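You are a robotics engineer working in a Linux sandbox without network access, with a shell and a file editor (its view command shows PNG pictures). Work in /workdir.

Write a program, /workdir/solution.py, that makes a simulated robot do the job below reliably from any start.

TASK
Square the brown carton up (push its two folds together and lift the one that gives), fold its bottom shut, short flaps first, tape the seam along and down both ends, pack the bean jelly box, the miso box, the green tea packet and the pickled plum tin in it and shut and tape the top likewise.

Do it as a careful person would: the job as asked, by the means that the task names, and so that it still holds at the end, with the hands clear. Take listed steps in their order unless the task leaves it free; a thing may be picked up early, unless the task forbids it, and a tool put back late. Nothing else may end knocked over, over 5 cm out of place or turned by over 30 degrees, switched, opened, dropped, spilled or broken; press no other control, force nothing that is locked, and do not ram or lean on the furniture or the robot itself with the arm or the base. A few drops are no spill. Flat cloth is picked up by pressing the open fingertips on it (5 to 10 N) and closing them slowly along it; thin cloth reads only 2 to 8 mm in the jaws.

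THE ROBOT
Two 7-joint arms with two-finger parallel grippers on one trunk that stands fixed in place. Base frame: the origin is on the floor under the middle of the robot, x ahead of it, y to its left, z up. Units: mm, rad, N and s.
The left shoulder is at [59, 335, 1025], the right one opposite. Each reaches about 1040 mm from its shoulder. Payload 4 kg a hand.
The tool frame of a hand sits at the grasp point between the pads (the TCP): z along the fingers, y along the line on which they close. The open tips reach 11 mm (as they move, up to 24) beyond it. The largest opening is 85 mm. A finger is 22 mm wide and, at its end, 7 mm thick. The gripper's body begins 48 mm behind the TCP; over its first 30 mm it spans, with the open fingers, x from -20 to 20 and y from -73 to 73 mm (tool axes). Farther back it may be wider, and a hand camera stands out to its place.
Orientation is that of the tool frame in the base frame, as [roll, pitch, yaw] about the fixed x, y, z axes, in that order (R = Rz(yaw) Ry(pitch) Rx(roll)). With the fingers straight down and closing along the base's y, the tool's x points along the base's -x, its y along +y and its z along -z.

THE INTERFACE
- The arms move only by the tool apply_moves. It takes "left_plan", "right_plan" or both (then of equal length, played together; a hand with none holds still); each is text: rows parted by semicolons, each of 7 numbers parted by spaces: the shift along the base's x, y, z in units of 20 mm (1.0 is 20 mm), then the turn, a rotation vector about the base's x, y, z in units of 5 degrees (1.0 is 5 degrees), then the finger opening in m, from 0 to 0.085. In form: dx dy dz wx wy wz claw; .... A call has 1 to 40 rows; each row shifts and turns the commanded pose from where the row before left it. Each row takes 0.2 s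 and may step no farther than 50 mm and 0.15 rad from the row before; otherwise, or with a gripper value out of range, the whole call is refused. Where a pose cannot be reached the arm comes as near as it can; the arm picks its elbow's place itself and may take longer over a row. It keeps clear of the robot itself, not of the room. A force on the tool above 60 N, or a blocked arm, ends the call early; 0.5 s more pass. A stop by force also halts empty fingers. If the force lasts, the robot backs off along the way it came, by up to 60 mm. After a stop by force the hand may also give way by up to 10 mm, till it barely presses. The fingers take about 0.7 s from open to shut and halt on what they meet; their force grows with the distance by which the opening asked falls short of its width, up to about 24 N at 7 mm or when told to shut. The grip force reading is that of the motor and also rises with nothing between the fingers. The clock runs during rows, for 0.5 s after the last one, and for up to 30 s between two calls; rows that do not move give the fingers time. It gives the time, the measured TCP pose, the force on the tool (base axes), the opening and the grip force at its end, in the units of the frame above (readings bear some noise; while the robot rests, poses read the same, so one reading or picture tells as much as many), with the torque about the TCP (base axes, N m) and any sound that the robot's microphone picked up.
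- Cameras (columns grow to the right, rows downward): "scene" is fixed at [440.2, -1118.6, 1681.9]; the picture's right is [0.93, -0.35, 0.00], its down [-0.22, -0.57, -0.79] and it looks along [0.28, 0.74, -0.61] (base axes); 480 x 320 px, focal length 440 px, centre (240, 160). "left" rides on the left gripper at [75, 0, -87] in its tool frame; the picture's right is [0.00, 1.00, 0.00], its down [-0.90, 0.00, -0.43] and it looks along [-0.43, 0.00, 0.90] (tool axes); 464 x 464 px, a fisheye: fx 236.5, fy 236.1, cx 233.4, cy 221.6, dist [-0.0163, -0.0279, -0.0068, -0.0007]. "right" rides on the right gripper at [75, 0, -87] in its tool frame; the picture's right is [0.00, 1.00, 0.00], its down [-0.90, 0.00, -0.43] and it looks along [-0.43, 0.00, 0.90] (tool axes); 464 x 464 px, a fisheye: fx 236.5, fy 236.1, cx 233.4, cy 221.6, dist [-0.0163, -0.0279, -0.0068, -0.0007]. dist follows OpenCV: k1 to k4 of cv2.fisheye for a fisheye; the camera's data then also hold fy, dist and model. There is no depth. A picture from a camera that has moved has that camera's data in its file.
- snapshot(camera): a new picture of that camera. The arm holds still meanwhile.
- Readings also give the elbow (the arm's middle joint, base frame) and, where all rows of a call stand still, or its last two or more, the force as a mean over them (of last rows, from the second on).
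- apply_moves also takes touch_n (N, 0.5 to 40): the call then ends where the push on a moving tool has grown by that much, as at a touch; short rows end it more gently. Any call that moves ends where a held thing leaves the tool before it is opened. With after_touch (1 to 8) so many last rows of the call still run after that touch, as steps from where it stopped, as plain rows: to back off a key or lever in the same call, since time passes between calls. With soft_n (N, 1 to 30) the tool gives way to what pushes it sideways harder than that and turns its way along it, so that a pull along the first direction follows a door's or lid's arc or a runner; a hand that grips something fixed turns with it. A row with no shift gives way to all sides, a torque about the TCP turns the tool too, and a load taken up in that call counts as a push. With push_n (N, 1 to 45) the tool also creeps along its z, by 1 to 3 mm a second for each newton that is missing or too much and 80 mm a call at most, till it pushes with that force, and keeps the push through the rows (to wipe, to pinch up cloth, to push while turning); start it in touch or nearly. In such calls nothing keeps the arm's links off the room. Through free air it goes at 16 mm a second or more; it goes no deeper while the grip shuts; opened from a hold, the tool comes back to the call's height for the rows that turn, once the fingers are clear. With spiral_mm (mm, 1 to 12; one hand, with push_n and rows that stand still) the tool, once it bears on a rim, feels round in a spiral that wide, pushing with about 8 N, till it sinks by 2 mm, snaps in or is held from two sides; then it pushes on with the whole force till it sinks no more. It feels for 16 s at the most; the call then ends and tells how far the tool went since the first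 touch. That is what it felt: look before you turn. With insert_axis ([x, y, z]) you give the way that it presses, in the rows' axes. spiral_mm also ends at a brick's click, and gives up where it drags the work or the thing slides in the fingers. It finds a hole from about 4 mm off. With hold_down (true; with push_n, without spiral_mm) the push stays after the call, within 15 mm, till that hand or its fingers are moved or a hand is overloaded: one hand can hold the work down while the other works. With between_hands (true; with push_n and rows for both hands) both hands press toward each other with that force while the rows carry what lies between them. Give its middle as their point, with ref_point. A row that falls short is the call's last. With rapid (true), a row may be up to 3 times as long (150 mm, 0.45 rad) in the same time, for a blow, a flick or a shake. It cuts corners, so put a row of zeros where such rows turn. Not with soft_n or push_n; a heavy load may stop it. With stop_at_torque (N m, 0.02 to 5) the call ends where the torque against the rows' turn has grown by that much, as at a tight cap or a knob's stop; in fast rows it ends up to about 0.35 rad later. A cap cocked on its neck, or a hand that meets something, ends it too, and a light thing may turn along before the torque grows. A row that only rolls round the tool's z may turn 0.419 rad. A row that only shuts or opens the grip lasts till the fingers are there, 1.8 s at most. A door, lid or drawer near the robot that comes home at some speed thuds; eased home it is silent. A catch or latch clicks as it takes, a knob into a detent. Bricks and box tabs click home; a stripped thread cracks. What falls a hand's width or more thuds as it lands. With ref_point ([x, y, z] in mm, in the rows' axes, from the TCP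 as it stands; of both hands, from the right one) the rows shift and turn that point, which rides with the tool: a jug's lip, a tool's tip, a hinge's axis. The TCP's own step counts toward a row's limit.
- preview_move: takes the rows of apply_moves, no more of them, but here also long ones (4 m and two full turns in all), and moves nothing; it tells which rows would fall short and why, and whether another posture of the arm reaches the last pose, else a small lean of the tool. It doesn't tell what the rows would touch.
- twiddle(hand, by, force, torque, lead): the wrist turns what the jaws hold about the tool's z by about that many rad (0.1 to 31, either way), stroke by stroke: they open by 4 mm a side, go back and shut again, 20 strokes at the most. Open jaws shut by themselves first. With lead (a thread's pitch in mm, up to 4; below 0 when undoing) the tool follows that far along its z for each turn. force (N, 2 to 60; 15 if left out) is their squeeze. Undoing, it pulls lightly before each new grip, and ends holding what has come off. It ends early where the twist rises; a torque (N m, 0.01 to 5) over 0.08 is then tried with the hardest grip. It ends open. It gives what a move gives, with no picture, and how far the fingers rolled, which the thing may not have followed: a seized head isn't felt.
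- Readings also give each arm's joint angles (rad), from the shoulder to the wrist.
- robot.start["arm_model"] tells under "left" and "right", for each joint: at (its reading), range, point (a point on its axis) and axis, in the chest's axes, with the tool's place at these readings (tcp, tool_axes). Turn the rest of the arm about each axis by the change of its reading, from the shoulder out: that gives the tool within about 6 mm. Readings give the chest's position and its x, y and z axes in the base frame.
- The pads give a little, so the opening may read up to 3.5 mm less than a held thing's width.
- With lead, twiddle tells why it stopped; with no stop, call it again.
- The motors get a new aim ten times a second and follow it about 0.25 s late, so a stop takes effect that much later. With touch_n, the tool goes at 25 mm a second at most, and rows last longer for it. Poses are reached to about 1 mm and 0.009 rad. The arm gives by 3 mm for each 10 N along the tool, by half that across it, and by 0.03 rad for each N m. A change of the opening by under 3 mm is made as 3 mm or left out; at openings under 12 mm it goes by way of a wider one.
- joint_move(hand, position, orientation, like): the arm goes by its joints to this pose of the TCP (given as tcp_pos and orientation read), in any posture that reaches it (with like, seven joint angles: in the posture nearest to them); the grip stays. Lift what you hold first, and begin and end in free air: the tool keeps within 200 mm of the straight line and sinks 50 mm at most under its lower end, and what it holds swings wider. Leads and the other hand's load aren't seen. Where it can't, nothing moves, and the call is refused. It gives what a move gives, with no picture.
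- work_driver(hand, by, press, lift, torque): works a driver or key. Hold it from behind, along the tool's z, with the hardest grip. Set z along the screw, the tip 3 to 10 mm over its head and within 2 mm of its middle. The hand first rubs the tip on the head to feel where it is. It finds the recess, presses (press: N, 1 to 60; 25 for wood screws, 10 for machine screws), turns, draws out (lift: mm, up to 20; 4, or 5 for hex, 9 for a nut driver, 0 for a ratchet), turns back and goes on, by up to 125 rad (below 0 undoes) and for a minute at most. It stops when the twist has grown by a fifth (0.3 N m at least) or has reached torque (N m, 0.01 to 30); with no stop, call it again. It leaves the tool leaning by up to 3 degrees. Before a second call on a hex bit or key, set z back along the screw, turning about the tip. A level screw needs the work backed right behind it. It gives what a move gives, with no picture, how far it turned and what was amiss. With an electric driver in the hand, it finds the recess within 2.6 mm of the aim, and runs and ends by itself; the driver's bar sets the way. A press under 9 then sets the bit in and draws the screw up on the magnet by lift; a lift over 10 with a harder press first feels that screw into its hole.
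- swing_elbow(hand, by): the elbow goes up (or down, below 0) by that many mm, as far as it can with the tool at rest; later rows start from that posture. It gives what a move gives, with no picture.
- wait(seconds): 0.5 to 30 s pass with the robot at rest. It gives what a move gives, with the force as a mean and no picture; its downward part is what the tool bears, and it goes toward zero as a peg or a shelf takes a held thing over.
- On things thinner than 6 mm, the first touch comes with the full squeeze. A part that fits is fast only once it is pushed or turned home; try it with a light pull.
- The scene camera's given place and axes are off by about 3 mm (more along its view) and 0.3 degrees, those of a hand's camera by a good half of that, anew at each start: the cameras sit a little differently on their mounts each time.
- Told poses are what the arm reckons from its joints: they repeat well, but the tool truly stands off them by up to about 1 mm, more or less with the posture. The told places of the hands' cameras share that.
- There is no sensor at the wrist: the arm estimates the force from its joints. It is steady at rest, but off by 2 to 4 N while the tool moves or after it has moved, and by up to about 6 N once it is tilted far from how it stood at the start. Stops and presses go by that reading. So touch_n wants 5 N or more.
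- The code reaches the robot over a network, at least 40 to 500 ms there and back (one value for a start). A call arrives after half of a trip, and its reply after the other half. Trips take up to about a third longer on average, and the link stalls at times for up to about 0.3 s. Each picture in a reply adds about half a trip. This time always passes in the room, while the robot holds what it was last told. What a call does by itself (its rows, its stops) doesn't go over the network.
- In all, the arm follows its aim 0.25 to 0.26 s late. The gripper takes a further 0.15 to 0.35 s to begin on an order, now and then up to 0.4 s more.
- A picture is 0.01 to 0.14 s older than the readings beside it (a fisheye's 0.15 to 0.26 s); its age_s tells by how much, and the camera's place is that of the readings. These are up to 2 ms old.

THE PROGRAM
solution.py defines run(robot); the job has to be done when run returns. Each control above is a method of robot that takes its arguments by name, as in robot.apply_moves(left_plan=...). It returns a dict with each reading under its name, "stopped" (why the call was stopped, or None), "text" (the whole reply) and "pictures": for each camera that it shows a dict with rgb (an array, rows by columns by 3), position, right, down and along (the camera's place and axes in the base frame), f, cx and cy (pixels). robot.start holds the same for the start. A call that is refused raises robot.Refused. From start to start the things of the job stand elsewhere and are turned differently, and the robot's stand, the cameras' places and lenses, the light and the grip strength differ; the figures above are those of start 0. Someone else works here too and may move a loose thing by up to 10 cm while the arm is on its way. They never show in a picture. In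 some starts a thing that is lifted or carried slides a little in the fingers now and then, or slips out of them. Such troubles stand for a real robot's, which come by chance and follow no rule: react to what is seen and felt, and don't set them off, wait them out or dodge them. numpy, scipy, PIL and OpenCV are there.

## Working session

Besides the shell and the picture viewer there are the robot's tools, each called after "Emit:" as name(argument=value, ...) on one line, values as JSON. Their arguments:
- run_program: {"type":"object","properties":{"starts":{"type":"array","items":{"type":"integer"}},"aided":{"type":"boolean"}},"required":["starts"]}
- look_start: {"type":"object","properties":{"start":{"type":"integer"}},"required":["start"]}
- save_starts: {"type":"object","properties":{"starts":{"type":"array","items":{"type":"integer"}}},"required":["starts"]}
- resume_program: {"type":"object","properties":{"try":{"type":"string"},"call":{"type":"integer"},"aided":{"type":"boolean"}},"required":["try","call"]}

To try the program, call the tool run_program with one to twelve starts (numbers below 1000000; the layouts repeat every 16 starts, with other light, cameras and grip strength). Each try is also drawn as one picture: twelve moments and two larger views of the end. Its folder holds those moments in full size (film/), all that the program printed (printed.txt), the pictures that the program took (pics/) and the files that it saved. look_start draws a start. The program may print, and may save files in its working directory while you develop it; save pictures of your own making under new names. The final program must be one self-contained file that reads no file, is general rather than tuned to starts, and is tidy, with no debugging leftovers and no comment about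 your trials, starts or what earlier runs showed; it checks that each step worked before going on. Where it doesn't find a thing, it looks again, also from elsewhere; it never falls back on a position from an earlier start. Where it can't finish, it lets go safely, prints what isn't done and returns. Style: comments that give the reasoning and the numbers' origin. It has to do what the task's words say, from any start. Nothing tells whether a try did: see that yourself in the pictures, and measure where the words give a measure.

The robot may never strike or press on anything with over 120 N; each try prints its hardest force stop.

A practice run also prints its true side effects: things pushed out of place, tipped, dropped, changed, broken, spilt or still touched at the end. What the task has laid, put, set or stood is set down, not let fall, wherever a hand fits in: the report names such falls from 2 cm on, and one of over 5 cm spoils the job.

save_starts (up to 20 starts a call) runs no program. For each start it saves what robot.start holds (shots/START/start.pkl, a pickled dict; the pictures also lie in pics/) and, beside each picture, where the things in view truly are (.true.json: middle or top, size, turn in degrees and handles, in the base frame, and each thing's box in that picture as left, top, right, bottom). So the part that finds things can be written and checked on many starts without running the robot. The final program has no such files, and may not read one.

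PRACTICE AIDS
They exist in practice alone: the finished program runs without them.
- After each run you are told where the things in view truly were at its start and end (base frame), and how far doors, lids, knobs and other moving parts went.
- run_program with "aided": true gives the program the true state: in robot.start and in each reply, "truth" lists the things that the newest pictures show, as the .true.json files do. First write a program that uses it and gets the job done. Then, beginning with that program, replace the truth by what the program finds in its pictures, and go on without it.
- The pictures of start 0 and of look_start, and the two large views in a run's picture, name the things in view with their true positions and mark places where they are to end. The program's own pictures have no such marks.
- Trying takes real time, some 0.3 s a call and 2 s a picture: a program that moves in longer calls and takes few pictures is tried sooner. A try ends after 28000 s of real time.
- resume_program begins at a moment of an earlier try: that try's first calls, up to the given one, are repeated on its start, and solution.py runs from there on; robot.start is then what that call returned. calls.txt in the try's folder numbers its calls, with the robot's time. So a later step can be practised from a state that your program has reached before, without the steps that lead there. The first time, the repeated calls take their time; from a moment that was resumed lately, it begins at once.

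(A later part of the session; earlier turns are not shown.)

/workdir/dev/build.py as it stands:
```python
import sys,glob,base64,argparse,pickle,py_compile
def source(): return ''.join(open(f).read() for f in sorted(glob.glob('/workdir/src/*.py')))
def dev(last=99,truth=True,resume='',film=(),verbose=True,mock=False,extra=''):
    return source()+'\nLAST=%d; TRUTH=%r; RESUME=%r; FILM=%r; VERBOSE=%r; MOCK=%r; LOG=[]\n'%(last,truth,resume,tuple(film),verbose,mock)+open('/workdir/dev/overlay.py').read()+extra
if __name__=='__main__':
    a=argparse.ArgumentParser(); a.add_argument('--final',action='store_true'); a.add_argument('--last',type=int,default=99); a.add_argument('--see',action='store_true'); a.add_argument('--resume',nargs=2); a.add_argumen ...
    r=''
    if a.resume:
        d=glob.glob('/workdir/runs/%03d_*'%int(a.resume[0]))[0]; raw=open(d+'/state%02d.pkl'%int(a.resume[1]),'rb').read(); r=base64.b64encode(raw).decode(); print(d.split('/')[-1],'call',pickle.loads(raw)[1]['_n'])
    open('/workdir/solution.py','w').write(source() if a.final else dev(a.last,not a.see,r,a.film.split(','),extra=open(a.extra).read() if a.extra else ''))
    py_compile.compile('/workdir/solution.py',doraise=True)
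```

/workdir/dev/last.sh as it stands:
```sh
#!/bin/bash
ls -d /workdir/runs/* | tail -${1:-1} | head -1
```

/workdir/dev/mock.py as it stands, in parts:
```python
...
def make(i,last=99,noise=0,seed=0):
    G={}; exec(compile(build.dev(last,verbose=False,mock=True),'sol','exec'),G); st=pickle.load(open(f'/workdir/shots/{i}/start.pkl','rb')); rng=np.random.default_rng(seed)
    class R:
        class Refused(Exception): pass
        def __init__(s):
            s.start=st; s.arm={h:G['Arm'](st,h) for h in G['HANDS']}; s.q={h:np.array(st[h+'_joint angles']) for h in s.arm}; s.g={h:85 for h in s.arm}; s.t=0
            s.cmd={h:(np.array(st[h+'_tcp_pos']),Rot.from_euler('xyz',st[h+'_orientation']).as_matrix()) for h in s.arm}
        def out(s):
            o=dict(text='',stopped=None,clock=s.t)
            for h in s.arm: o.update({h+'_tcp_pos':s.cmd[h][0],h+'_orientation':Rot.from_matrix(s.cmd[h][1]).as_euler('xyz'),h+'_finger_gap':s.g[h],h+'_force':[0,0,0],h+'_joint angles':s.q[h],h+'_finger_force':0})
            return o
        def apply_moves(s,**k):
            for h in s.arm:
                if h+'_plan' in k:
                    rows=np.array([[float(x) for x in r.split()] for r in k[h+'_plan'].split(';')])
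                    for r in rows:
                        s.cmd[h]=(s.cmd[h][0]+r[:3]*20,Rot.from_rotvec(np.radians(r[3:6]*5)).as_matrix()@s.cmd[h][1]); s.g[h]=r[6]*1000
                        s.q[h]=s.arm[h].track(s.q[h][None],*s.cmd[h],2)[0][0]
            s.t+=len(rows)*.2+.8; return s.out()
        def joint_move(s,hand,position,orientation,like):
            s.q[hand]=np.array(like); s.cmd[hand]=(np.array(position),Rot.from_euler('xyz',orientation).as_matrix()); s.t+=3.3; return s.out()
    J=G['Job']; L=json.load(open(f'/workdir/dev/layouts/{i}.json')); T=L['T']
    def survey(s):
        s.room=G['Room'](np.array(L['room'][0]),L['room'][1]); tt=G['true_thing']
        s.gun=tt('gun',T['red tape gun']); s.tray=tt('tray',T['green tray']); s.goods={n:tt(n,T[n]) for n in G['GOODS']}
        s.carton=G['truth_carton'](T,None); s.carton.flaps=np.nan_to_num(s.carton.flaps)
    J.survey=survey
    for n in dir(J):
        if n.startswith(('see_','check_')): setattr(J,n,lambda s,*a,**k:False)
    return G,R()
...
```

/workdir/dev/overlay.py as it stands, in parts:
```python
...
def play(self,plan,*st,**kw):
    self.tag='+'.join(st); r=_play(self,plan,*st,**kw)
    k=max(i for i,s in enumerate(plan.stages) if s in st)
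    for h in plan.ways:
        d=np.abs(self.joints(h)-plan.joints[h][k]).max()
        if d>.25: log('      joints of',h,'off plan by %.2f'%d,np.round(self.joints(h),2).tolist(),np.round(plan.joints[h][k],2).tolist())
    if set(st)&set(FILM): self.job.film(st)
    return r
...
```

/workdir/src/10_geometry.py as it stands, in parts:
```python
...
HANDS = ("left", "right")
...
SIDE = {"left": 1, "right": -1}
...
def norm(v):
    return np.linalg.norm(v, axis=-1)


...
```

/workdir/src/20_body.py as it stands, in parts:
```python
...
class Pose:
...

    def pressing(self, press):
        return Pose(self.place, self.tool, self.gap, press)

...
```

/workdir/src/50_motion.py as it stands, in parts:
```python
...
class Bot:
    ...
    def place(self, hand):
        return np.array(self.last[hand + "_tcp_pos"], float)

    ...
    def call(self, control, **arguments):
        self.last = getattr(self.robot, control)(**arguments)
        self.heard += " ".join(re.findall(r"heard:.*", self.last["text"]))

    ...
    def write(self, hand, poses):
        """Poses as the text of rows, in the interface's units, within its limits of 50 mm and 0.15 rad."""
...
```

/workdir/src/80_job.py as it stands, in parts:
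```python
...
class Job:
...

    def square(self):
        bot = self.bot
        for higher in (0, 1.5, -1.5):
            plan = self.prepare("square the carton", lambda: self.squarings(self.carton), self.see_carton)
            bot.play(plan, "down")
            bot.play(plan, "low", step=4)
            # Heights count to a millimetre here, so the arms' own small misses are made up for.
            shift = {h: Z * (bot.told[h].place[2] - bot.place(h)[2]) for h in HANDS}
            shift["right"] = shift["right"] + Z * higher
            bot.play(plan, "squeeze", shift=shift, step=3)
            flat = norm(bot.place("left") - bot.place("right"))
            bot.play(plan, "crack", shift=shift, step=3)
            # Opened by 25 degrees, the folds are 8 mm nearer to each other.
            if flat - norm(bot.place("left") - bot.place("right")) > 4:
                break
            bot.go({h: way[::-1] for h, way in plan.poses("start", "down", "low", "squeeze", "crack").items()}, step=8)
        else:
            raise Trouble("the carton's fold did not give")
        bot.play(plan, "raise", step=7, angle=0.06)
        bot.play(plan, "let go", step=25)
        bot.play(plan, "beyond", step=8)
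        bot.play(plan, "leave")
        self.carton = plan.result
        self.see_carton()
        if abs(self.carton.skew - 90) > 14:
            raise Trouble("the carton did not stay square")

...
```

```bash
cd /workdir && cat dev/overlay.py; cat dev/geo.py dev/mont.py dev/log.sh; cat dev/layouts/0.json
```

```text
# ================= DEV OVERLAY =================
import pickle, time, json, base64, traceback
np.set_printoptions(precision=1, suppress=True, linewidth=220)
_log=open('log.txt','w') if not globals().get('MOCK') else None
def log(*a):
    s=' '.join(str(x) for x in a)
    if _log: _log.write(s+'\n'); _log.flush()
    else: LOG.append(s)
A=lambda *a:np.array(a,float)
_call=Bot.call
def call(self,control,**kw):
    t=time.time()
    try: _call(self,control,**kw)
    except Exception as e: log('   REFUSED',control,str(e)[:200]); raise
    self.n=getattr(self,'n',0)+1
    for t_ in self.last.get('truth',[]) if control=='snapshot' else []: self.T[t_['name']]=t_
    known=('clock','left_','right_','chest','left joints','right joints','stops so far')
    ex=' | '.join(l.split('; the commanded')[0] for l in self.last['text'].split('\n') if l and not l.startswith(known))
    if control=='joint_move':
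        e=np.abs(self.joints(kw['hand'])-kw['like']).max()
        if e>.15 or self.last['stopped']: log('   jm',kw['hand'],'off by %.2f'%e,ex[:150])
    elif control=='apply_moves': self.ex=getattr(self,'ex','')+ex
Bot.call=call
_go=Bot.go
def go(self,ways,*a,**kw):
    self.ex=''
    try: return _go(self,ways,*a,**kw)
    finally:
        if VERBOSE: log('  %3d %5.0f %-9s'%(self.n,self.last['clock'],getattr(self,'tag','')[:9]),' '.join('%s e%s F%s g%.0f%s'%(h[0].upper(),np.round(self.place(h)-ways[h][-1].place).astype(int),np.round(self.force(h)).astype(int),self.gap(h),self.qd.get(h,'')) for h in ways),self.ex[:130])
        self.tag=''; self.qd={}
Bot.go=go; Bot.qd={}
_play=Bot.play
def play(self,plan,*st,**kw):
    self.tag='+'.join(st); r=_play(self,plan,*st,**kw)
    k=max(i for i,s in enumerate(plan.stages) if s in st)
    for h in plan.ways:
        d=np.abs(self.joints(h)-plan.joints[h][k]).max()
        if d>.25: log('      joints of',h,'off plan by %.2f'%d,np.round(self.joints(h),2).tolist(),np.round(plan.joints[h][k],2).tolist())
    if set(st)&set(FILM): self.job.film(st)
    return r
Bot.play=play
_choose=Plan.choose
def choose(self,bot):
    t=time.time(); _choose(self,bot); self.t=time.time()-t; bot.tried=getattr(bot,'tried',[])+['%.2f'%self.score if self.score>0 else self.why.replace('no room for the ','room:').replace('out of the ','reach:').replace('no posture for the ','post:').split(' ')[0]]; return self
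Plan.choose=choose
_best=best_plan
def best_plan(bot,what,plans,*a):
    bot.tried=[]; t=time.time()
    try: p=_best(bot,what,plans,*a)
    except Trouble: log(' PLAN FAIL',what,bot.tried); raise
    d=lambda h:(lambda z:'%s az%d ln%d'%(h[0],bearing(-z),np.degrees(np.arccos(-z[2]))))(p.ways[h][len(p.stages)//2].tool[p.best[h]][:,2])
    if what!='stand back' or p.score<.7: log(' plan',what,' '.join(bot.tried),'%.0fs'%(time.time()-t),[d(h) for h in p.ways])
    bot.plan=p; return p
def snap(self,cam):
    b=self.bot; b.call('snapshot',camera=cam); b.cur={t['name']:t for t in b.last.get('truth',[])}
    self.shots.append(dict(n=b.n,cam=cam,step=self.stepname,pic={k:v for k,v in b.last['pictures'][cam].items() if k!='rgb'},jpg=cv2.imencode('.png',b.last['pictures'][cam]['rgb'])[1],truth=b.cur,
        q={h:b.joints(h) for h in HANDS},gap={h:b.gap(h) for h in HANDS},carton=self.carton and dict(self.carton.__dict__),grip=getattr(self,'grip',None)))
    pickle.dump(self.shots[-1],open('shot%03d.pkl'%b.n,'wb')); return b.cur
def flaps_text(T):
    return ' '.join('%s=%g'%(''.join(w[:2] for w in n.split()[2:]),t['now']) for n,t in T.items() if 'now' in t and (n.endswith('left wall') or 'flap' in n and abs(t['now'])>.9))
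def film(self,st):
    T=snap(self,'scene'); c=T.get('brown carton',{}); log('      ##',st,flaps_text(T),c.get('centre'),'tilt',c.get('tilt'))
Job.film=film
def truth_carton(T,old=None):
    from scipy.optimize import least_squares
    P={n[13:]:t for n,t in T.items() if n.startswith('brown carton ') and 'pivot' in t}; names=('front','left','back','right')
    if len(P)<3 or not any('wall' in n for n in P) or not any('flap' in n for n in P): return None
    w=next(n for n in P if 'wall' in n); skew=P[w]['now']; skew=180-skew if w=='back wall' else skew
    flaps=np.array([[P.get('%s %s flap'%(n,m),{}).get('now',np.nan) for n in names] for m in('bottom','top')],float)
    def res(x):
        c=Carton(x[:3],Rotation.from_rotvec(x[3:]).as_matrix(),skew); r=[]
        for n,t in P.items():
            i=names.index(n.split()[0]); mid,out,_,_=c.wall(i)
            if 'wall' in n: r+=[mid+out*CARD/2-t['centre'],(-c.axes[:,2]-t['axis'])*100]
            else:
                e=int('top' in n); r+=[c.flap(i,e)[0]+out*CARD/2-t['pivot'],(np.cross(out,c.axes[:,2])*(2*e-1)-t['axis'])*100]
        return np.concatenate(r)
    up=-unit(A(*P[w]['axis'])); o=np.cross(up,[.3,.5,.81])
    f=min((least_squares(res,np.r_[P[w]['centre'],rotvec(frame(up,turn(up,a)@o))],max_nfev=15) for a in(0,120,240)),key=lambda f:f.cost)
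    if np.abs(f.fun).max()>4: log('   truth fit residual',np.abs(f.fun).max())
    return Carton(f.x[:3],Rotation.from_rotvec(f.x[3:]).as_matrix(),skew,flaps)
def renamed(c,old):
    """the same carton in the naming nearest to old"""
    best=None
    for sa,su in itertools.product((1,-1),repeat=2):
        al,up=c.axes[:,0]*sa,c.axes[:,2]*su; ax=np.column_stack([al,np.cross(up,al),up]); f=c.flaps[::su]
        f=f[:,[0 if sa*su>0 else 2,1 if sa>0 else 3,2 if sa*su>0 else 0,3 if sa>0 else 1]]
        o=Carton(c.centre,ax,c.skew if su>0 else 180-c.skew,f); s=np.trace(ax.T@old.axes)
        if best is None or s>best[0]: best=s,o
    o=best[1]; o.flaps=np.where(np.isnan(o.flaps),old.flaps,o.flaps); return o
def change(a,b): return norm(a.centre-b.centre),np.degrees(norm(rotvec(a.axes@b.axes.T)))
def true_thing(name,t):
    c=A(*t['centre'])
    if 'gun' in name: return Thing(GUN_BLOCKS,c,turn(Z,t['yaw'])@turn(Y,t['tilt']))
    if 'tray' in name: return Thing(block(TRAY),c,turn(Z,t['yaw']))
    return goods(name,c,t['yaw'])
def t_carton(self):
    T={}
    for cam in('left','right','scene'):
        T.update(snap(self,cam)); c=truth_carton(T,self.carton)
        if c is not None and cam!='left': break
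    if c is None: log('   carton not seen'); return False
    if self.carton is None: self.carton=c; c.flaps=np.nan_to_num(c.flaps); return True
    c=renamed(c,self.carton); d=change(c,self.carton)
    if d[0]>2.5 or d[1]>1: log('   carton off by',c.centre-self.carton.centre,'%.1f deg'%d[1],flaps_text(T))
    self.carton=c; return d[0]>3 or d[1]>1.5
def t_gun(self):
    t=snap(self,'right').get('red tape gun')
    if not t: return False
    g=true_thing('gun',t); d=change(g,self.gun); self.gun=g; return d[0]>3 or d[1]>2
def t_goods(self,name):
    T={**snap(self,'left'),**snap(self,'right')}
    if name not in T: return False
    g=true_thing(name,T[name]); d=change(g,self.goods[name]); self.goods[name]=g; return d[0]>3 or d[1]>3
def t_grip(self):
    b=self.bot; t=snap(self,'right')['red tape gun']; g=self.grip
    # the gun can only pivot about the closing line and slide: solve from its centre and tilt
    c=(A(*t['centre'])-b.place('right'))@b.tool('right'); c0=-g[0]@g[1]
    log('   grip: gun centre in tool',c,'expected',c0,'yaw/tilt',t['yaw'],t['tilt'],'gap',b.gap('right'))
    a=np.degrees(np.arctan2(c[0],c[2])-np.arctan2(c0[0],c0[2]))
    if abs(a)>3: self.hold_gun((g[0],g[1]@turn(Y,-a))); log('   pivoted by %.1f'%a); return True
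    return False
def t_survey(self):
    b=self.bot; st=b.robot.start; r=self.room=find_room([View(p,None) for p in st['pictures'].values()]); log('room',r.corner,r.yaw)
    solids=np.vstack([r.table+np.r_[0,0,70,np.zeros(12)],r.rest])
    for h,left in(('left',-330),('right',-950)):
        tg=r.corner+r.deep*170+r.leftward*left; home=bearing(b.arms[h].shoulder-tg)
        b.begin(best_plan(b,'look',(plan_look(b,h,tg,solids,85,(300,420),(home-50,home+50),(0,n)) for n in(20,45,65))),solids); snap(self,h)
    snap(self,'scene'); T=b.T
    self.gun=true_thing('gun',T['red tape gun']); self.tray=true_thing('tray',T['green tray']); self.goods={n:true_thing(n,T[n]) for n in GOODS}
    self.carton=truth_carton(T,None); self.carton.flaps=np.nan_to_num(self.carton.flaps)
    json.dump(dict(T=T,room=[r.corner.tolist(),r.yaw]),open('layout.json','w'))
if TRUTH: Job.see_carton,Job.see_gun,Job.see_goods,Job.see_grip,Job.survey=t_carton,t_gun,t_goods,t_grip,t_survey
def state(job):
    def plain(o):
        if isinstance(o,(Carton,Thing,Room,Pose)): return ('@',type(o).__name__,plain(o.__dict__))
        if isinstance(o,dict): return {k:plain(v) for k,v in o.items()}
        return o
    return plain({**{k:v for k,v in job.__dict__.items() if k not in('bot','shots')},'_told':job.bot.told,'_carry':job.bot.carrying,'_n':job.bot.n})
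def restore(job,s):
    def back(o):
        if isinstance(o,tuple) and len(o)==3 and isinstance(o[0],str) and o[0]=='@':
            x=object.__new__(globals()[o[1]]); x.__dict__.update(back(o[2])); return x
        if isinstance(o,dict): return {k:back(v) for k,v in o.items()}
        return o
    s=back(s); b=job.bot; b.told,b.carrying,b.n=s.pop('_told'),s.pop('_carry'),s.pop('_n'); job.__dict__.update(s); job.hold_gun(s.get('grip'))
def run(robot):
    first=0
    if RESUME:
        first,s,start=pickle.loads(base64.b64decode(RESUME)); robot.start.update(start)
    job=Job(robot); b=job.bot; b.n=0; b.job=job; job.shots=[]; b.T={t['name']:t for t in robot.start.get('truth',[])}
    if RESUME: restore(job,s)
    keep={k:robot.start[k] for k in('arm_model','chest position','chest axes')}
    for k,(name,step) in list(enumerate(job.steps()))[first:LAST+1]:
        if not globals().get('MOCK'): pickle.dump((k,state(job),keep),open('state%02d.pkl'%k,'wb'))
        log('== %d %s  call %d  t=%.0f'%(k,name,b.n,b.last['clock'])); job.stepname=name
        try: step()
        except Exception as e:
            log('FAILED',k,name,repr(e)[:200],'' if isinstance(e,Trouble) else traceback.format_exc()[-700:]); return job
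        if k==1: log('   spot',job.spot,job.seam)
    if not globals().get('MOCK'): pickle.dump((k+1,state(job),keep),open('state%02d.pkl'%(k+1),'wb'))
    log('== END call %d t=%.0f'%(b.n,b.last['clock']),b.heard); return job
import numpy as np, cv2, json, pickle, glob, os
from scipy.spatial.transform import Rotation as Rot
from PIL import Image
np.set_printoptions(precision=2, suppress=True, linewidth=200)
def load(png):
    p=json.load(open(png[:-4]+'.json')); p={k:(np.array(v) if isinstance(v,list) else v) for k,v in p.items()}
    p['rgb']=np.array(Image.open(png).convert('RGB')); return p
def project(p,P):
    Q=(np.asarray(P,float)-p['position'])@np.array([p['right'],p['down'],p['along']]).T
    x,y,z=Q[...,0],Q[...,1],Q[...,2]
    if p.get('model')=='fisheye':
        r=np.hypot(x,y)+1e-9; th=np.arctan2(r,z); k=p['dist']; t2=th*th
        d=th*(1+t2*(k[0]+t2*(k[1]+t2*(k[2]+t2*k[3]))))
        ok=th<1.12
        return np.stack([p['cx']+p['f']*d*x/r,p['cy']+p['fy']*d*y/r],-1),ok
    zz=np.maximum(z,1e-6)
    return np.stack([p['cx']+p['f']*x/zz,p['cy']+p['f']*y/zz],-1),z>1
def ray(p,uv):
    uv=np.asarray(uv,float)
    x=(uv[...,0]-p['cx'])/p['f']; y=(uv[...,1]-p['cy'])/p.get('fy',p['f'])
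    if p.get('model')=='fisheye':
        d=np.hypot(x,y)+1e-12; th=d.copy(); k=p['dist']
        for _ in range(12):
            t2=th*th; th=d/(1+t2*(k[0]+t2*(k[1]+t2*(k[2]+t2*k[3]))))
        v=np.stack([np.sin(th)*x/d,np.sin(th)*y/d,np.cos(th)],-1)
    else:
        v=np.stack([x,y,np.ones_like(x)],-1); v/=np.linalg.norm(v,axis=-1,keepdims=True)
    return v@np.array([p['right'],p['down'],p['along']])
def hit(p,uv,z):
    d=ray(p,uv); t=(z-p['position'][2])/d[...,2]; return p['position']+d*t[...,None]
def ortho(p,O,U,V,w,h,res):
    j,i=np.meshgrid(np.arange(w),np.arange(h))
    P=np.asarray(O,float)+j[...,None]*res*np.asarray(U,float)+i[...,None]*res*np.asarray(V,float)
    uv,ok=project(p,P); H,W=p['rgb'].shape[:2]
    ok=ok&(uv[...,0]>0)&(uv[...,0]<W-1)&(uv[...,1]>0)&(uv[...,1]<H-1)
    im=cv2.remap(p['rgb'],uv[...,0].astype('f'),uv[...,1].astype('f'),cv2.INTER_CUBIC)
    im[~ok]=0; return im,ok
def truth(i):
    T={}
    for c in ['scene','left','right']:
        for t in json.load(open(f'/workdir/shots/{i}/pics/000_{c}.true.json'))['things']: T[t['name']]=t
    return T
import sys
from PIL import Image, ImageDraw
def mont(files,out,scale=2,cols=2,crop=None,rot=0):
    ims=[]
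    for f in files:
        im=Image.open(f).convert('RGB')
        if crop: im=im.crop(crop)
        if rot: im=im.rotate(rot)
        im=im.resize((int(im.width*scale),int(im.height*scale)),Image.LANCZOS)
        ImageDraw.Draw(im).text((4,4),f.split('/')[-1],fill=(255,255,0)); ims.append(im)
    w=max(i.width for i in ims);h=max(i.height for i in ims)
    cols=min(cols,len(ims))
    W=Image.new('RGB',(w*cols,h*((len(ims)+cols-1)//cols)))
    for k,i in enumerate(ims): W.paste(i,((k%cols)*w,(k//cols)*h))
    W.save(out)
if __name__=='__main__':
    import argparse
    a=argparse.ArgumentParser(); a.add_argument('f',nargs='+'); a.add_argument('-o',default='/workdir/tmp/m.png'); a.add_argument('-s',type=float,default=1); a.add_argument('-c',type=int,default=3); a.add_argument('-r',type=int,default=0); a.add_argument('-k',default=None)
    a=a.parse_args(); mont(a.f,a.o,a.s,a.c,tuple(map(int,a.k.split(','))) if a.k else None,a.r)
#!/bin/bash
d=$(/workdir/dev/last.sh ${1:-1}); cat $(find $d -name log.txt | head -1) | cut -c1-${2:-220}
{"T": {"bean jelly box": {"name": "bean jelly box", "centre": [735.0, 153.0, 758.0], "size": [110.0, 38.0, 28.0], "yaw": -95.0, "tilt": 0, "foot_top_z": [744.0, 772.0], "box": [345, 276, 371, 298]}, "brown carton inside": {"name": "brown carton inside", "top": [680.0, -75.0, 818.0], "size": [208.0, 138.0], "yaw": -108.0}, "miso box": {"name": "miso box", "centre": [661.0, 199.0, 764.0], "size": [70.0, 52.0, 40.0], "yaw": -95.0, "tilt": 0, "foot_top_z": [744.0, 784.0], "box": [355, 248, 392, 280]}, "green tea packet": {"name": "green tea packet", "centre": [580.0, 206.0, 762.0], "size": [75.0, 48.0, 36.0], "yaw": -95.0, "tilt": 0, "foot_top_z": [744.0, 780.0], "box": [366, 219, 403, 248]}, "pickled plum tin": {"name": "pickled plum tin", "centre":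 [609.0, 107.0, 765.0], "size": [52.0, 52.0, 43.0], "yaw": -95.0, "tilt": 0, "foot_top_z": [744.0, 787.0], "box": [333, 231, 362, 262]}, "green tray": {"name": "green tray", "centre": [654.0, 160.0, 747.0], "size": [200.0, 240.0, 14.0], "yaw": -95.0, "tilt": 0, "foot_top_z": [740.0, 754.0], "box": [319, 206, 404, 302]}, "brown carton back bottom flap": {"name": "brown carton back bottom flap", "centre": [592.0, -204.0, 751.0], "handles": [[553.0, -229.0, 751.0]], "moves": "turns", "axis": [-0.31, -0.95, 0.0], "pivot": [628.0, -215.0, 751.0], "now": 0.0, "shut_open": [90.0, 0.0], "box": [146, 205, 257, 266]}, "brown carton left bottom flap": {"name": "brown carton left bottom flap", "centre": [652.0, -29.0, 748.0], "handles": [[617.0, -43.0, 749.0]], "moves": "turns", "axis": [-0.31, -0.95, 0.03], "pivot": [689.0, -41.0, 748.0], "now": 0.0, "shut_open": [90.0, 0.0], "box": [246, 237, 320, 282]}, "brown carton front bottom flap": {"name": "brown carton front bottom flap", "centre": [638.0, -61.0, 742.0], "handles": [[621.0, -18.0, 742.0]], "moves": "turns", "axis": [0.31, 0.95, 0.0], "pivot": [674.0, -73.0, 742.0], "now": 0.0, "shut_open": [90.0, 0.0], "box": [225, 224, 320, 264]}, "brown carton back wall": {"name": "brown carton back wall", "centre": [677.0, -231.0, 751.0], "moves": "turns", "axis": [-0.95, 0.31, 0.0], "pivot": [643.0, -336.0, 749.0], "now": 178.0, "shut_open": [90.0, 0.0], "box": [141, 237, 246, 298]}, "brown carton right wall": {"name": "brown carton right wall", "centre": [666.0, -265.0, 744.0], "moves": "turns", "axis": [-0.95, 0.31, 0.0], "pivot": [689.0, -193.0, 743.0], "now": 2.0, "shut_open": [90.0, 0.0]}, "brown carton left wall": {"name": "brown carton left wall", "centre": [733.0, -55.0, 748.0], "moves": "turns", "axis": [-0.95, 0.31, 0.0], "pivot":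 [710.0, -126.0, 749.0], "now": 2.0, "shut_open": [90.0, 0.0], "box": [232, 266, 306, 309]}, "red tape gun": {"centre": [703.672950947405, -489.37614841614766, 769], "yaw": 14.737087165209907, "tilt": 0}}, "room": [[491.0, 484.0, 740], 0.0]}
```

```bash
cd /workdir && python3 - <<'E'
p='src/20_body.py'; s=open(p).read()
s=s.replace('''    def pressing(self, press):''','''    def __sub__(self, shift):
        return self + -shift

    def pressing(self, press):''')
open(p,'w').write(s)
E
time python3 dev/mock.py all
```

```text
 0 spot [ 721. -126.  740.] -40.0 2:square=0.49 3:square=0.49 3:square=0.49 3:square=0.49 |  | FAILED 3 square the carton Trouble("the carton's fold did not give")  (24s)
 1 spot [651. -85. 740.] -40.0  |  | FAILED 3 square the carton Trouble("the carton's fold did not give")  (10s)
 2 spot [ 710.3 -120.7  740. ] -40.0 2:square=0.63 |  | FAILED 3 square the carton Trouble("the carton's fold did not give")  (25s)
 3 spot [ 352.6 -601.3  740. ] -36.0  |  | FAILED 2 bring the carton within reach Trouble('no free way for the arms')  (4s)
 4 spot [638.5 -13.5 740. ] -32.0  |  | FAILED 3 square the carton Trouble("the carton's fold did not give")  (13s)
 5 spot [ 725.1 -132.1  740. ] -40.0 2:square=0.35 |  PLAN FAIL slide the carton ['reach:right'] | FAILED 2 bring the carton within reach Trouble("no way to slide the carton (out of the right arm's reach)")  (8s)
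 6 spot [ 730.  -142.1  740. ] -40.0 2:square=0.60 3:square=0.63 3:square=0.63 3:square=0.63 |  | FAILED 3 square the carton Trouble("the carton's fold did not give")  (13s)
 7 spot [ 683.5 -100.2  740. ] -40.0 2:square=0.53 3:square=0.62 3:square=0.62 3:square=0.62 |  | FAILED 3 square the carton Trouble("the carton's fold did not give")  (31s)
 8 spot [ 370. -523.  740.] -24.0  |  PLAN FAIL square the carton ['room:left', 'room:left', 'room:left'] | FAILED 2 bring the carton within reach Trouble("both hands can't get at the carton's folds")  (2s)
 9 spot [ 727. -146.  740.] -40.0  |  | FAILED 3 square the carton Trouble("the carton's fold did not give")  (5s)
10 spot [607.4 236.1 740. ] -32.0 2:square=0.35 3:square=0.35 3:square=0.35 3:square=0.35 |  | FAILED 3 square the carton Trouble("the carton's fold did not give")  (8s)
11 spot [644.8 270.8 740. ] -32.0 2:square=0.42 3:square=0.42 3:square=0.42 3:square=0.42 |  | FAILED 3 square the carton Trouble("the carton's fold did not give")  (41s)
12 spot [ 344.8 -554.2  740. ] -24.0  |  PLAN FAIL square the carton ['room:left', 'room:left', 'room:left'] | FAILED 2 bring the carton within reach Trouble("both hands can't get at the carton's folds")  (2s)
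13 spot [628.5 228.5 740. ] -28.0 2:square=0.43 3:square=0.43 3:square=0.43 3:square=0.43 |  | FAILED 3 square the carton Trouble("the carton's fold did not give")  (34s)
14 spot [ 712. -130.  740.] -40.0  |  | FAILED 3 square the carton Trouble("the carton's fold did not give")  (13s)
15 spot [ 731.6 -142.1  740. ] -40.0  |  | FAILED 3 square the carton Trouble("the carton's fold did not give")  (10s)
real	2m3.441s
user	4m0.132s
sys	0m2.073s
```

```bash
cd /workdir && python3 - <<'E'
p='src/80_job.py'; s=open(p).read()
s=s.replace('''            flat = norm(bot.place("left") - bot.place("right"))
            bot.play(plan, "crack", shift=shift, step=3)
            # Opened by 25 degrees, the folds are 8 mm nearer to each other.
            if flat - norm(bot.place("left") - bot.place("right")) > 4:
                break
''','''            bot.play(plan, "crack", shift=shift, step=3)
            if self.check_squeeze(self.carton.axes[:, 0], 6):
                break
''')
s=s.replace('''    def square(self):''','''    def check_squeeze(self, leftward, least):
        """Whether something between the hands holds them apart, by least mm more than they were told."""
        bot = self.bot
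        return sum(SIDE[h] * (bot.place(h) - bot.told[h].place) @ leftward for h in HANDS) > least

    def square(self):''')
open(p,'w').write(s)
p='dev/mock.py'; s=open(p).read()
s=s.replace('''        if n.startswith(('see_','check_')): setattr(J,n,lambda s,*a,**k:False)''','''        if n.startswith('see_'): setattr(J,n,lambda s,*a,**k:False)
        if n.startswith('check_'): setattr(J,n,lambda s,*a,**k:True)''')
open(p,'w').write(s)
E
time python3 dev/mock.py 4,9,1,14; cat tmp/mock4.txt
```

```text
 4 spot [638.5 -13.5 740. ] -32.0  |  PLAN FAIL fold the short flaps ['too', 'reach:left', 'reach:left', 'room:right'] | FAILED 6 shut the bottom Trouble('no way to fold the short flaps (too little room)')  (13s)
 9 spot [ 727. -146.  740.] -40.0  |  | FAILED 5 put it in place Trouble('no free way for the arms')  (5s)
 1 spot [651. -85. 740.] -40.0  |  PLAN FAIL fold the short flaps ['0.30', 'reach:left', 'reach:left', 'reach:left'] | FAILED 6 shut the bottom Trouble('no way to fold the short flaps (too little room)')  (9s)
14 spot [ 712. -130.  740.] -40.0 6:fold=0.60 |  PLAN FAIL fold a long flap ['room:left'] | FAILED 6 shut the bottom Trouble('no way to fold a long flap (no room for the left hand)')  (10s)
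== 0 find the things  call 0  t=0
== 1 choose where to work  call 0  t=0
   spot [638.5 -13.5 740. ] -32.0
== 2 bring the carton within reach  call 0  t=0
 plan square the carton 0.76 3s ['l az73 ln32', 'r az-92 ln41']
== 3 square the carton  call 0  t=0
 plan square the carton 0.76 3s ['l az73 ln32', 'r az-92 ln41']
== 4 stand the carton bottom up  call 15  t=54
 plan turn the carton 1.00 1s ['r az-85 ln52', 'l az99 ln49']
== 5 put it in place  call 26  t=87
 plan move the carton 0.38 1.00 0s ['r az-156 ln25']
== 6 shut the bottom  call 40  t=127
 PLAN FAIL fold the short flaps ['too', 'reach:left', 'reach:left', 'room:right']
FAILED 6 shut the bottom Trouble('no way to fold the short flaps (too little room)') 
real	0m23.336s
user	0m36.932s
sys	0m0.883s
```

```bash
cd /workdir && python3 dev/build.py --last 5 --film crack,raise,beyond,take,turn,drag
```

```text
(no output)
```

Emit:
run_program(starts=[4,1], aided=true)

```text
start 4: the program ran to its end; ended at 5 s after 3 calls; force stops 0; side effects: none; picture: runs/025_start4/film.png
truly, at the start (base frame, mm): brown carton middle [657.0, -30.0, 742.0], turned -94.0 degrees; bean jelly box middle [741.0, 259.0, 758.0], turned -91.0 degrees; brown carton inside top [613.0, -27.0, 818.0], turned -94.0 degrees; miso box middle [664.0, 301.0, 764.0], turned -91.0 degrees; green tea packet middle [582.0, 302.0, 762.0], turned -91.0 degrees; pickled plum tin middle [618.0, 205.0, 765.0], turned -91.0 degrees; brown carton back bottom flap middle [558.0, -173.0, 751.0], turned to 0.0 degrees (shut 90.0, open 0.0); brown carton front bottom flap middle [569.0, -24.0, 742.0], turned to 0.0 degrees (shut 90.0, open 0.0); brown carton back wall middle [647.0, -180.0, 751.0], turned to 178.0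 degrees (shut 90.0, open 0.0); green tray middle [659.0, 261.0, 747.0], turned -91.0 degrees; brown carton left bottom flap middle [575.0, 11.0, 748.0], turned to 0.0 degrees (shut 90.0, open 0.0); brown carton left wall middle [660.0, 5.0, 748.0], turned to 2.0 degrees (shut 90.0, open 0.0); brown carton back top flap middle [735.0, -186.0, 751.0], turned to 0.0 degrees (shut 90.0, open 0.0); brown carton front top flap middle [746.0, -36.0, 742.0], turned to 0.0 degrees (shut 90.0, open 0.0); brown carton left top flap middle [745.0, -1.0, 748.0], turned to 0.0 degrees (shut 90.0, open 0.0); red tape gun middle [705.0, -434.0, 769.0], turned -8.0 degrees
truly, at the end (base frame, mm): brown carton middle [657.0, -30.0, 742.0], turned -94.0 degrees; bean jelly box middle [741.0, 259.0, 758.0], turned -91.0 degrees; brown carton inside top [613.0, -27.0, 818.0], turned -94.0 degrees; miso box middle [664.0, 301.0, 764.0], turned -91.0 degrees; green tea packet middle [582.0, 302.0, 762.0], turned -91.0 degrees; pickled plum tin middle [618.0, 205.0, 765.0], turned -91.0 degrees; brown carton back bottom flap middle [558.0, -173.0, 751.0], turned to 0.0 degrees (shut 90.0, open 0.0); brown carton front bottom flap middle [569.0, -24.0, 742.0], turned to 0.0 degrees (shut 90.0, open 0.0); brown carton back wall middle [647.0, -180.0, 751.0], turned to 178.0 degrees (shut 90.0, open 0.0); brown carton left bottom flap middle [575.0, 11.0, 748.0], turned to 0.0 degrees (shut 90.0, open 0.0); green tray middle [659.0, 261.0, 747.0], turned -91.0 degrees; brown carton left wall middle [660.0, 5.0, 748.0], turned to 2.0 degrees (shut 90.0, open 0.0); brown carton back top flap middle [735.0, -186.0, 751.0], turned to 0.0 degrees (shut 90.0, open 0.0); brown carton front top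 flap middle [746.0, -36.0, 742.0], turned to 0.0 degrees (shut 90.0, open 0.0); brown carton left top flap middle [745.0, -1.0, 748.0], turned to 0.0 degrees (shut 90.0, open 0.0); tea towel middle [896.0, 333.0, 757.0], its own corners [[934.0, 461.0, 741.0], [906.0, 367.0, 741.0], [786.0, 240.0, 741.0], [999.0, 277.0, 741.0]], 30% lying open
truly, parts that move: brown carton back bottom flap turns from 90 (shut) to 0 (open) degrees: 0 at the start, 0 to 0 on the way, 0 at the end; brown carton front bottom flap turns from 90 (shut) to 0 (open) degrees: 0 at the start, 0 to 0 on the way, 0 at the end; brown carton back wall turns from 90 (shut) to 0 (open) degrees: 178 at the start, 178 to 178 on the way, 178 at the end; brown carton left bottom flap turns from 90 (shut) to 0 (open) degrees: 0 at the start, 0 to 0 on the way, 0 at the end; brown carton left wall turns from 90 (shut) to 0 (open) degrees: 2 at the start, 2 to 2 on the way, 2 at the end; brown carton back top flap turns from 90 (shut) to 0 (open) degrees: 0 at the start, 0 to 0 on the way, 0 at the end; brown carton front top flap turns from 90 (shut) to 0 (open) degrees: 0 at the start, 0 to 0 on the way, 0 at the end; brown carton left top flap turns from 90 (shut) to 0 (open) degrees: 0 at the start, 0 to 0 on the way, 0 at the end

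start 1: the program ran to its end; ended at 3 s after 2 calls; force stops 0; side effects: none; picture: runs/025_start1/film.png
truly, at the start (base frame, mm): bean jelly box middle [635.0, 127.0, 758.0], turned 168.0 degrees; brown carton inside top [623.0, -94.0, 818.0], turned -104.0 degrees; miso box middle [691.0, 195.0, 764.0], turned 168.0 degrees; green tea packet middle [708.0, 275.0, 762.0], turned 168.0 degrees; pickled plum tin middle [606.0, 258.0, 765.0], turned 168.0 degrees; green tray middle [653.0, 207.0, 747.0], turned 168.0 degrees; brown carton back bottom flap middle [545.0, -230.0, 751.0], turned to 0.0 degrees (shut 90.0, open 0.0); brown carton front bottom flap middle [580.0, -84.0, 742.0], turned to 0.0 degrees (shut 90.0, open 0.0); brown carton back wall middle [631.0, -251.0, 751.0], turned to 178.0 degrees (shut 90.0, open 0.0); brown carton left bottom flap middle [592.0, -51.0, 748.0], turned to 0.0 degrees (shut 90.0, open 0.0); brown carton left wall middle [675.0, -71.0, 748.0], turned to 2.0 degrees (shut 90.0, open 0.0); brown carton back top flap middle [718.0, -271.0, 751.0], turned to 0.0 degrees (shut 90.0, open 0.0)
truly, at the end (base frame, mm): brown carton middle [666.0, -105.0, 742.0], turned -104.0 degrees; bean jelly box middle [635.0, 127.0, 758.0], turned 168.0 degrees; brown carton inside top [623.0, -94.0, 818.0], turned -104.0 degrees; miso box middle [691.0, 195.0, 764.0], turned 168.0 degrees; green tea packet middle [708.0, 275.0, 762.0], turned 168.0 degrees; pickled plum tin middle [606.0, 258.0, 765.0], turned 168.0 degrees; green tray middle [653.0, 207.0, 747.0], turned 168.0 degrees; brown carton back bottom flap middle [545.0, -230.0, 751.0], turned to 0.0 degrees (shut 90.0, open 0.0); brown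 carton front bottom flap middle [580.0, -84.0, 742.0], turned to 0.0 degrees (shut 90.0, open 0.0); tea towel middle [896.0, 233.0, 757.0], its own corners [[934.0, 361.0, 741.0], [906.0, 267.0, 741.0], [786.0, 140.0, 741.0], [999.0, 177.0, 741.0]], 30% lying open; brown carton back wall middle [631.0, -251.0, 751.0], turned to 178.0 degrees (shut 90.0, open 0.0); brown carton left bottom flap middle [592.0, -51.0, 748.0], turned to 0.0 degrees (shut 90.0, open 0.0); brown carton left wall middle [675.0, -71.0, 748.0], turned to 2.0 degrees (shut 90.0, open 0.0); brown carton left top flap middle [757.0, -91.0, 748.0], turned to 0.0 degrees (shut 90.0, open 0.0); brown carton back top flap middle [718.0, -271.0, 751.0], turned to 0.0 degrees (shut 90.0, open 0.0)
truly, parts that move: brown carton back bottom flap turns from 90 (shut) to 0 (open) degrees: 0 at the start, 0 to 0 on the way, 0 at the end; brown carton front bottom flap turns from 90 (shut) to 0 (open) degrees: 0 at the start, 0 to 0 on the way, 0 at the end; brown carton back wall turns from 90 (shut) to 0 (open) degrees: 178 at the start, 178 to 178 on the way, 178 at the end; brown carton left bottom flap turns from 90 (shut) to 0 (open) degrees: 0 at the start, 0 to 0 on the way, 0 at the end; brown carton left wall turns from 90 (shut) to 0 (open) degrees: 2 at the start, 2 to 2 on the way, 2 at the end; brown carton back top flap turns from 90 (shut) to 0 (open) degrees: 0 at the start, 0 to 0 on the way, 0 at the end; brown carton left top flap turns from 90 (shut) to 0 (open) degrees: 0 at the start, 0 to 0 on the way, 0 at the end
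```

```bash
cd /workdir; ls runs | tail -3; for d in $(ls -d runs/* | tail -2); do cat $d/log.txt | cut -c1-220; done
```

```text
024_start4
025_start1
025_start4
== 0 find the things  call 0  t=0
room [490. 485. 740.] 0.0
 plan look 1.00 0s ['l az167 ln14']
FAILED 0 find the things KeyError('left_joint angles')  line 1604, in t_survey
    b.begin(best_plan(b,'look',(plan_look(b,h,tg,solids,85,(300,420),(home-50,home+50),(0,n)) for n in(20,45,65))),solids); snap(self,h)
                                                                                                                            ~~~~^^^^^^^^
  File "solution.py", line 1533, in snap
    q={h:b.joints(h) for h in HANDS},gap={h:b.gap(h) for h in HANDS},carton=self.carton and dict(self.carton.__dict__),grip=getattr(self,'grip',None)))
         ~~~~~~~~^^^
  File "solution.py", line 657, in joints
    return np.array(self.last[hand + "_joint angles"], float)
                    ~~~~~~~~~^^^^^^^^^^^^^^^^^^^^^^^^
KeyError: 'left_joint angles'

== 0 find the things  call 0  t=0
room [500.3 586.4 740. ] -1.0
 plan look 1.00 0s ['l az-172 ln14']
FAILED 0 find the things KeyError('left_joint angles')  line 1604, in t_survey
    b.begin(best_plan(b,'look',(plan_look(b,h,tg,solids,85,(300,420),(home-50,home+50),(0,n)) for n in(20,45,65))),solids); snap(self,h)
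                                                                                                                            ~~~~^^^^^^^^
  File "solution.py", line 1533, in snap
    q={h:b.joints(h) for h in HANDS},gap={h:b.gap(h) for h in HANDS},carton=self.carton and dict(self.carton.__dict__),grip=getattr(self,'grip',None)))
         ~~~~~~~~^^^
  File "solution.py", line 657, in joints
    return np.array(self.last[hand + "_joint angles"], float)
                    ~~~~~~~~~^^^^^^^^^^^^^^^^^^^^^^^^
KeyError: 'left_joint angles'
```

```bash
cd /workdir && python3 - <<'E'
p='src/50_motion.py'; s=open(p).read()
s=s.replace('''self.last = getattr(self.robot, control)(**arguments)''','''self.last = {**self.last, **getattr(self.robot, control)(**arguments)}''')
open(p,'w').write(s)
E
python3 dev/build.py --last 5 --film crack,raise,beyond,take,turn,drag
```

```text
(no output)
```

Emit:
run_program(starts=[4,1], aided=true)

```text
start 4: the program ran to its end; ended at 141 s after 65 calls; force stops 0; side effects: none; picture: runs/026_start4/film.png
truly, at the start (base frame, mm): brown carton middle [657.0, -30.0, 742.0], turned -94.0 degrees; bean jelly box middle [741.0, 259.0, 758.0], turned -91.0 degrees; brown carton inside top [613.0, -27.0, 818.0], turned -94.0 degrees; miso box middle [664.0, 301.0, 764.0], turned -91.0 degrees; green tea packet middle [582.0, 302.0, 762.0], turned -91.0 degrees; pickled plum tin middle [618.0, 205.0, 765.0], turned -91.0 degrees; brown carton back bottom flap middle [558.0, -173.0, 751.0], turned to 0.0 degrees (shut 90.0, open 0.0); brown carton front bottom flap middle [569.0, -24.0, 742.0], turned to 0.0 degrees (shut 90.0, open 0.0); brown carton back wall middle [647.0, -180.0, 751.0], turned to 178.0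 degrees (shut 90.0, open 0.0); green tray middle [659.0, 261.0, 747.0], turned -91.0 degrees; brown carton left bottom flap middle [575.0, 11.0, 748.0], turned to 0.0 degrees (shut 90.0, open 0.0); brown carton left wall middle [660.0, 5.0, 748.0], turned to 2.0 degrees (shut 90.0, open 0.0); brown carton back top flap middle [735.0, -186.0, 751.0], turned to 0.0 degrees (shut 90.0, open 0.0); brown carton front top flap middle [746.0, -36.0, 742.0], turned to 0.0 degrees (shut 90.0, open 0.0); brown carton left top flap middle [745.0, -1.0, 748.0], turned to 0.0 degrees (shut 90.0, open 0.0); red tape gun middle [705.0, -434.0, 769.0], turned -8.0 degrees
truly, at the end (base frame, mm): brown carton middle [590.0, -72.0, 866.0], turned -37.0 degrees; bean jelly box middle [741.0, 259.0, 758.0], turned -91.0 degrees; brown carton inside top [637.0, -11.0, 911.0], turned -37.0 degrees; miso box middle [664.0, 301.0, 764.0], turned -91.0 degrees; green tea packet middle [582.0, 302.0, 762.0], turned -91.0 degrees; pickled plum tin middle [618.0, 205.0, 765.0], turned -91.0 degrees; brown carton right bottom flap middle [730.0, -82.0, 951.0], turned to -0.0 degrees (shut 90.0, open 0.0); brown carton front bottom flap middle [590.0, -72.0, 955.0], turned to 0.0 degrees (shut 90.0, open 0.0); brown carton back bottom flap middle [692.0, 43.0, 955.0], turned to 0.0 degrees (shut 90.0, open 0.0); brown carton right wall middle [730.0, -82.0, 866.0], turned to 85.4 degrees (shut 90.0, open 0.0); brown carton left bottom flap middle [552.0, 54.0, 951.0], turned to 0.0 degrees (shut 90.0, open 0.0); brown carton back wall middle [692.0, 43.0, 866.0], turned to 94.6 degrees (shut 90.0, open 0.0); brown carton right top flap middle [730.0, -82.0, 782.0], turned to -0.0 degrees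 (shut 90.0, open 0.0); brown carton left wall middle [552.0, 54.0, 866.0], turned to 85.4 degrees (shut 90.0, open 0.0); brown carton front top flap middle [591.0, -71.0, 778.0], turned to 0.7 degrees (shut 90.0, open 0.0); brown carton back top flap middle [692.0, 43.0, 778.0], turned to -0.1 degrees (shut 90.0, open 0.0)
truly, parts that move: brown carton back bottom flap turns from 90 (shut) to 0 (open) degrees: 0 at the start, 0 to 0 on the way, 0 at the end; brown carton front bottom flap turns from 90 (shut) to 0 (open) degrees: 0 at the start, 0 to 0.1 on the way, 0 at the end; brown carton back wall turns from 90 (shut) to 0 (open) degrees: 178 at the start, 56.8 to 178 on the way, 94.6 at the end; brown carton left bottom flap turns from 90 (shut) to 0 (open) degrees: 0 at the start, 0 to 0 on the way, 0 at the end; brown carton left wall turns from 90 (shut) to 0 (open) degrees: 2 at the start, 2 to 123.2 on the way, 85.4 at the end; brown carton back top flap turns from 90 (shut) to 0 (open) degrees: 0 at the start, -0.1 to 0 on the way, -0.1 at the end; brown carton front top flap turns from 90 (shut) to 0 (open) degrees: 0 at the start, 0 to 0.7 on the way, 0.7 at the end; brown carton left top flap turns from 90 (shut) to 0 (open) degrees: 0 at the start, 0 to 0 on the way, 0 at the end

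start 1: the program ran to its end; ended at 126 s after 61 calls; force stops 0; side effects: none; picture: runs/026_start1/film.png
truly, at the start (base frame, mm): bean jelly box middle [635.0, 127.0, 758.0], turned 168.0 degrees; brown carton inside top [623.0, -94.0, 818.0], turned -104.0 degrees; miso box middle [691.0, 195.0, 764.0], turned 168.0 degrees; green tea packet middle [708.0, 275.0, 762.0], turned 168.0 degrees; pickled plum tin middle [606.0, 258.0, 765.0], turned 168.0 degrees; green tray middle [653.0, 207.0, 747.0], turned 168.0 degrees; brown carton back bottom flap middle [545.0, -230.0, 751.0], turned to 0.0 degrees (shut 90.0, open 0.0); brown carton front bottom flap middle [580.0, -84.0, 742.0], turned to 0.0 degrees (shut 90.0, open 0.0); brown carton back wall middle [631.0, -251.0, 751.0], turned to 178.0 degrees (shut 90.0, open 0.0); brown carton left bottom flap middle [592.0, -51.0, 748.0], turned to 0.0 degrees (shut 90.0, open 0.0); brown carton left wall middle [675.0, -71.0, 748.0], turned to 2.0 degrees (shut 90.0, open 0.0); brown carton back top flap middle [718.0, -271.0, 751.0], turned to 0.0 degrees (shut 90.0, open 0.0)
truly, at the end (base frame, mm): brown carton middle [594.0, -138.0, 866.0], turned -40.0 degrees; bean jelly box middle [635.0, 127.0, 758.0], turned 168.0 degrees; brown carton inside top [644.0, -79.0, 911.0], turned -40.0 degrees; miso box middle [691.0, 195.0, 764.0], turned 168.0 degrees; green tea packet middle [708.0, 275.0, 762.0], turned 168.0 degrees; pickled plum tin middle [606.0, 258.0, 765.0], turned 168.0 degrees; brown carton front bottom flap middle [594.0, -138.0, 955.0], turned to -0.3 degrees (shut 90.0, open 0.0); brown carton right bottom flap middle [741.0, -164.0, 951.0], turned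 to -0.0 degrees (shut 90.0, open 0.0); brown carton back bottom flap middle [717.0, -46.0, 955.0], turned to 0.0 degrees (shut 90.0, open 0.0); brown carton left bottom flap middle [571.0, -19.0, 951.0], turned to 0.0 degrees (shut 90.0, open 0.0); brown carton right wall middle [741.0, -164.0, 866.0], turned to 76.7 degrees (shut 90.0, open 0.0); brown carton back wall middle [717.0, -46.0, 866.0], turned to 103.3 degrees (shut 90.0, open 0.0); brown carton left wall middle [571.0, -19.0, 866.0], turned to 76.7 degrees (shut 90.0, open 0.0); brown carton front top flap middle [594.0, -138.0, 778.0], turned to 0.2 degrees (shut 90.0, open 0.0); brown carton right top flap middle [741.0, -164.0, 782.0], turned to -0.0 degrees (shut 90.0, open 0.0); green tray middle [653.0, 207.0, 747.0], turned 168.0 degrees
truly, parts that move: brown carton back bottom flap turns from 90 (shut) to 0 (open) degrees: 0 at the start, 0 to 0 on the way, 0 at the end; brown carton front bottom flap turns from 90 (shut) to 0 (open) degrees: 0 at the start, -0.4 to 0.1 on the way, -0.3 at the end; brown carton back wall turns from 90 (shut) to 0 (open) degrees: 178 at the start, 46.1 to 178 on the way, 103.3 at the end; brown carton left bottom flap turns from 90 (shut) to 0 (open) degrees: 0 at the start, 0 to 0 on the way, 0 at the end; brown carton left wall turns from 90 (shut) to 0 (open) degrees: 2 at the start, 2 to 133.9 on the way, 76.7 at the end; brown carton back top flap turns from 90 (shut) to 0 (open) degrees: 0 at the start, 0 to 0.4 on the way, 0.4 at the end; brown carton left top flap turns from 90 (shut) to 0 (open) degrees: 0 at the start, 0 to 0 on the way, 0 at the end; brown carton right wall turns from 90 (shut) to 0 (open) degrees: 2 at the start, 2 to 133.9 on the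 way, 76.7 at the end
```

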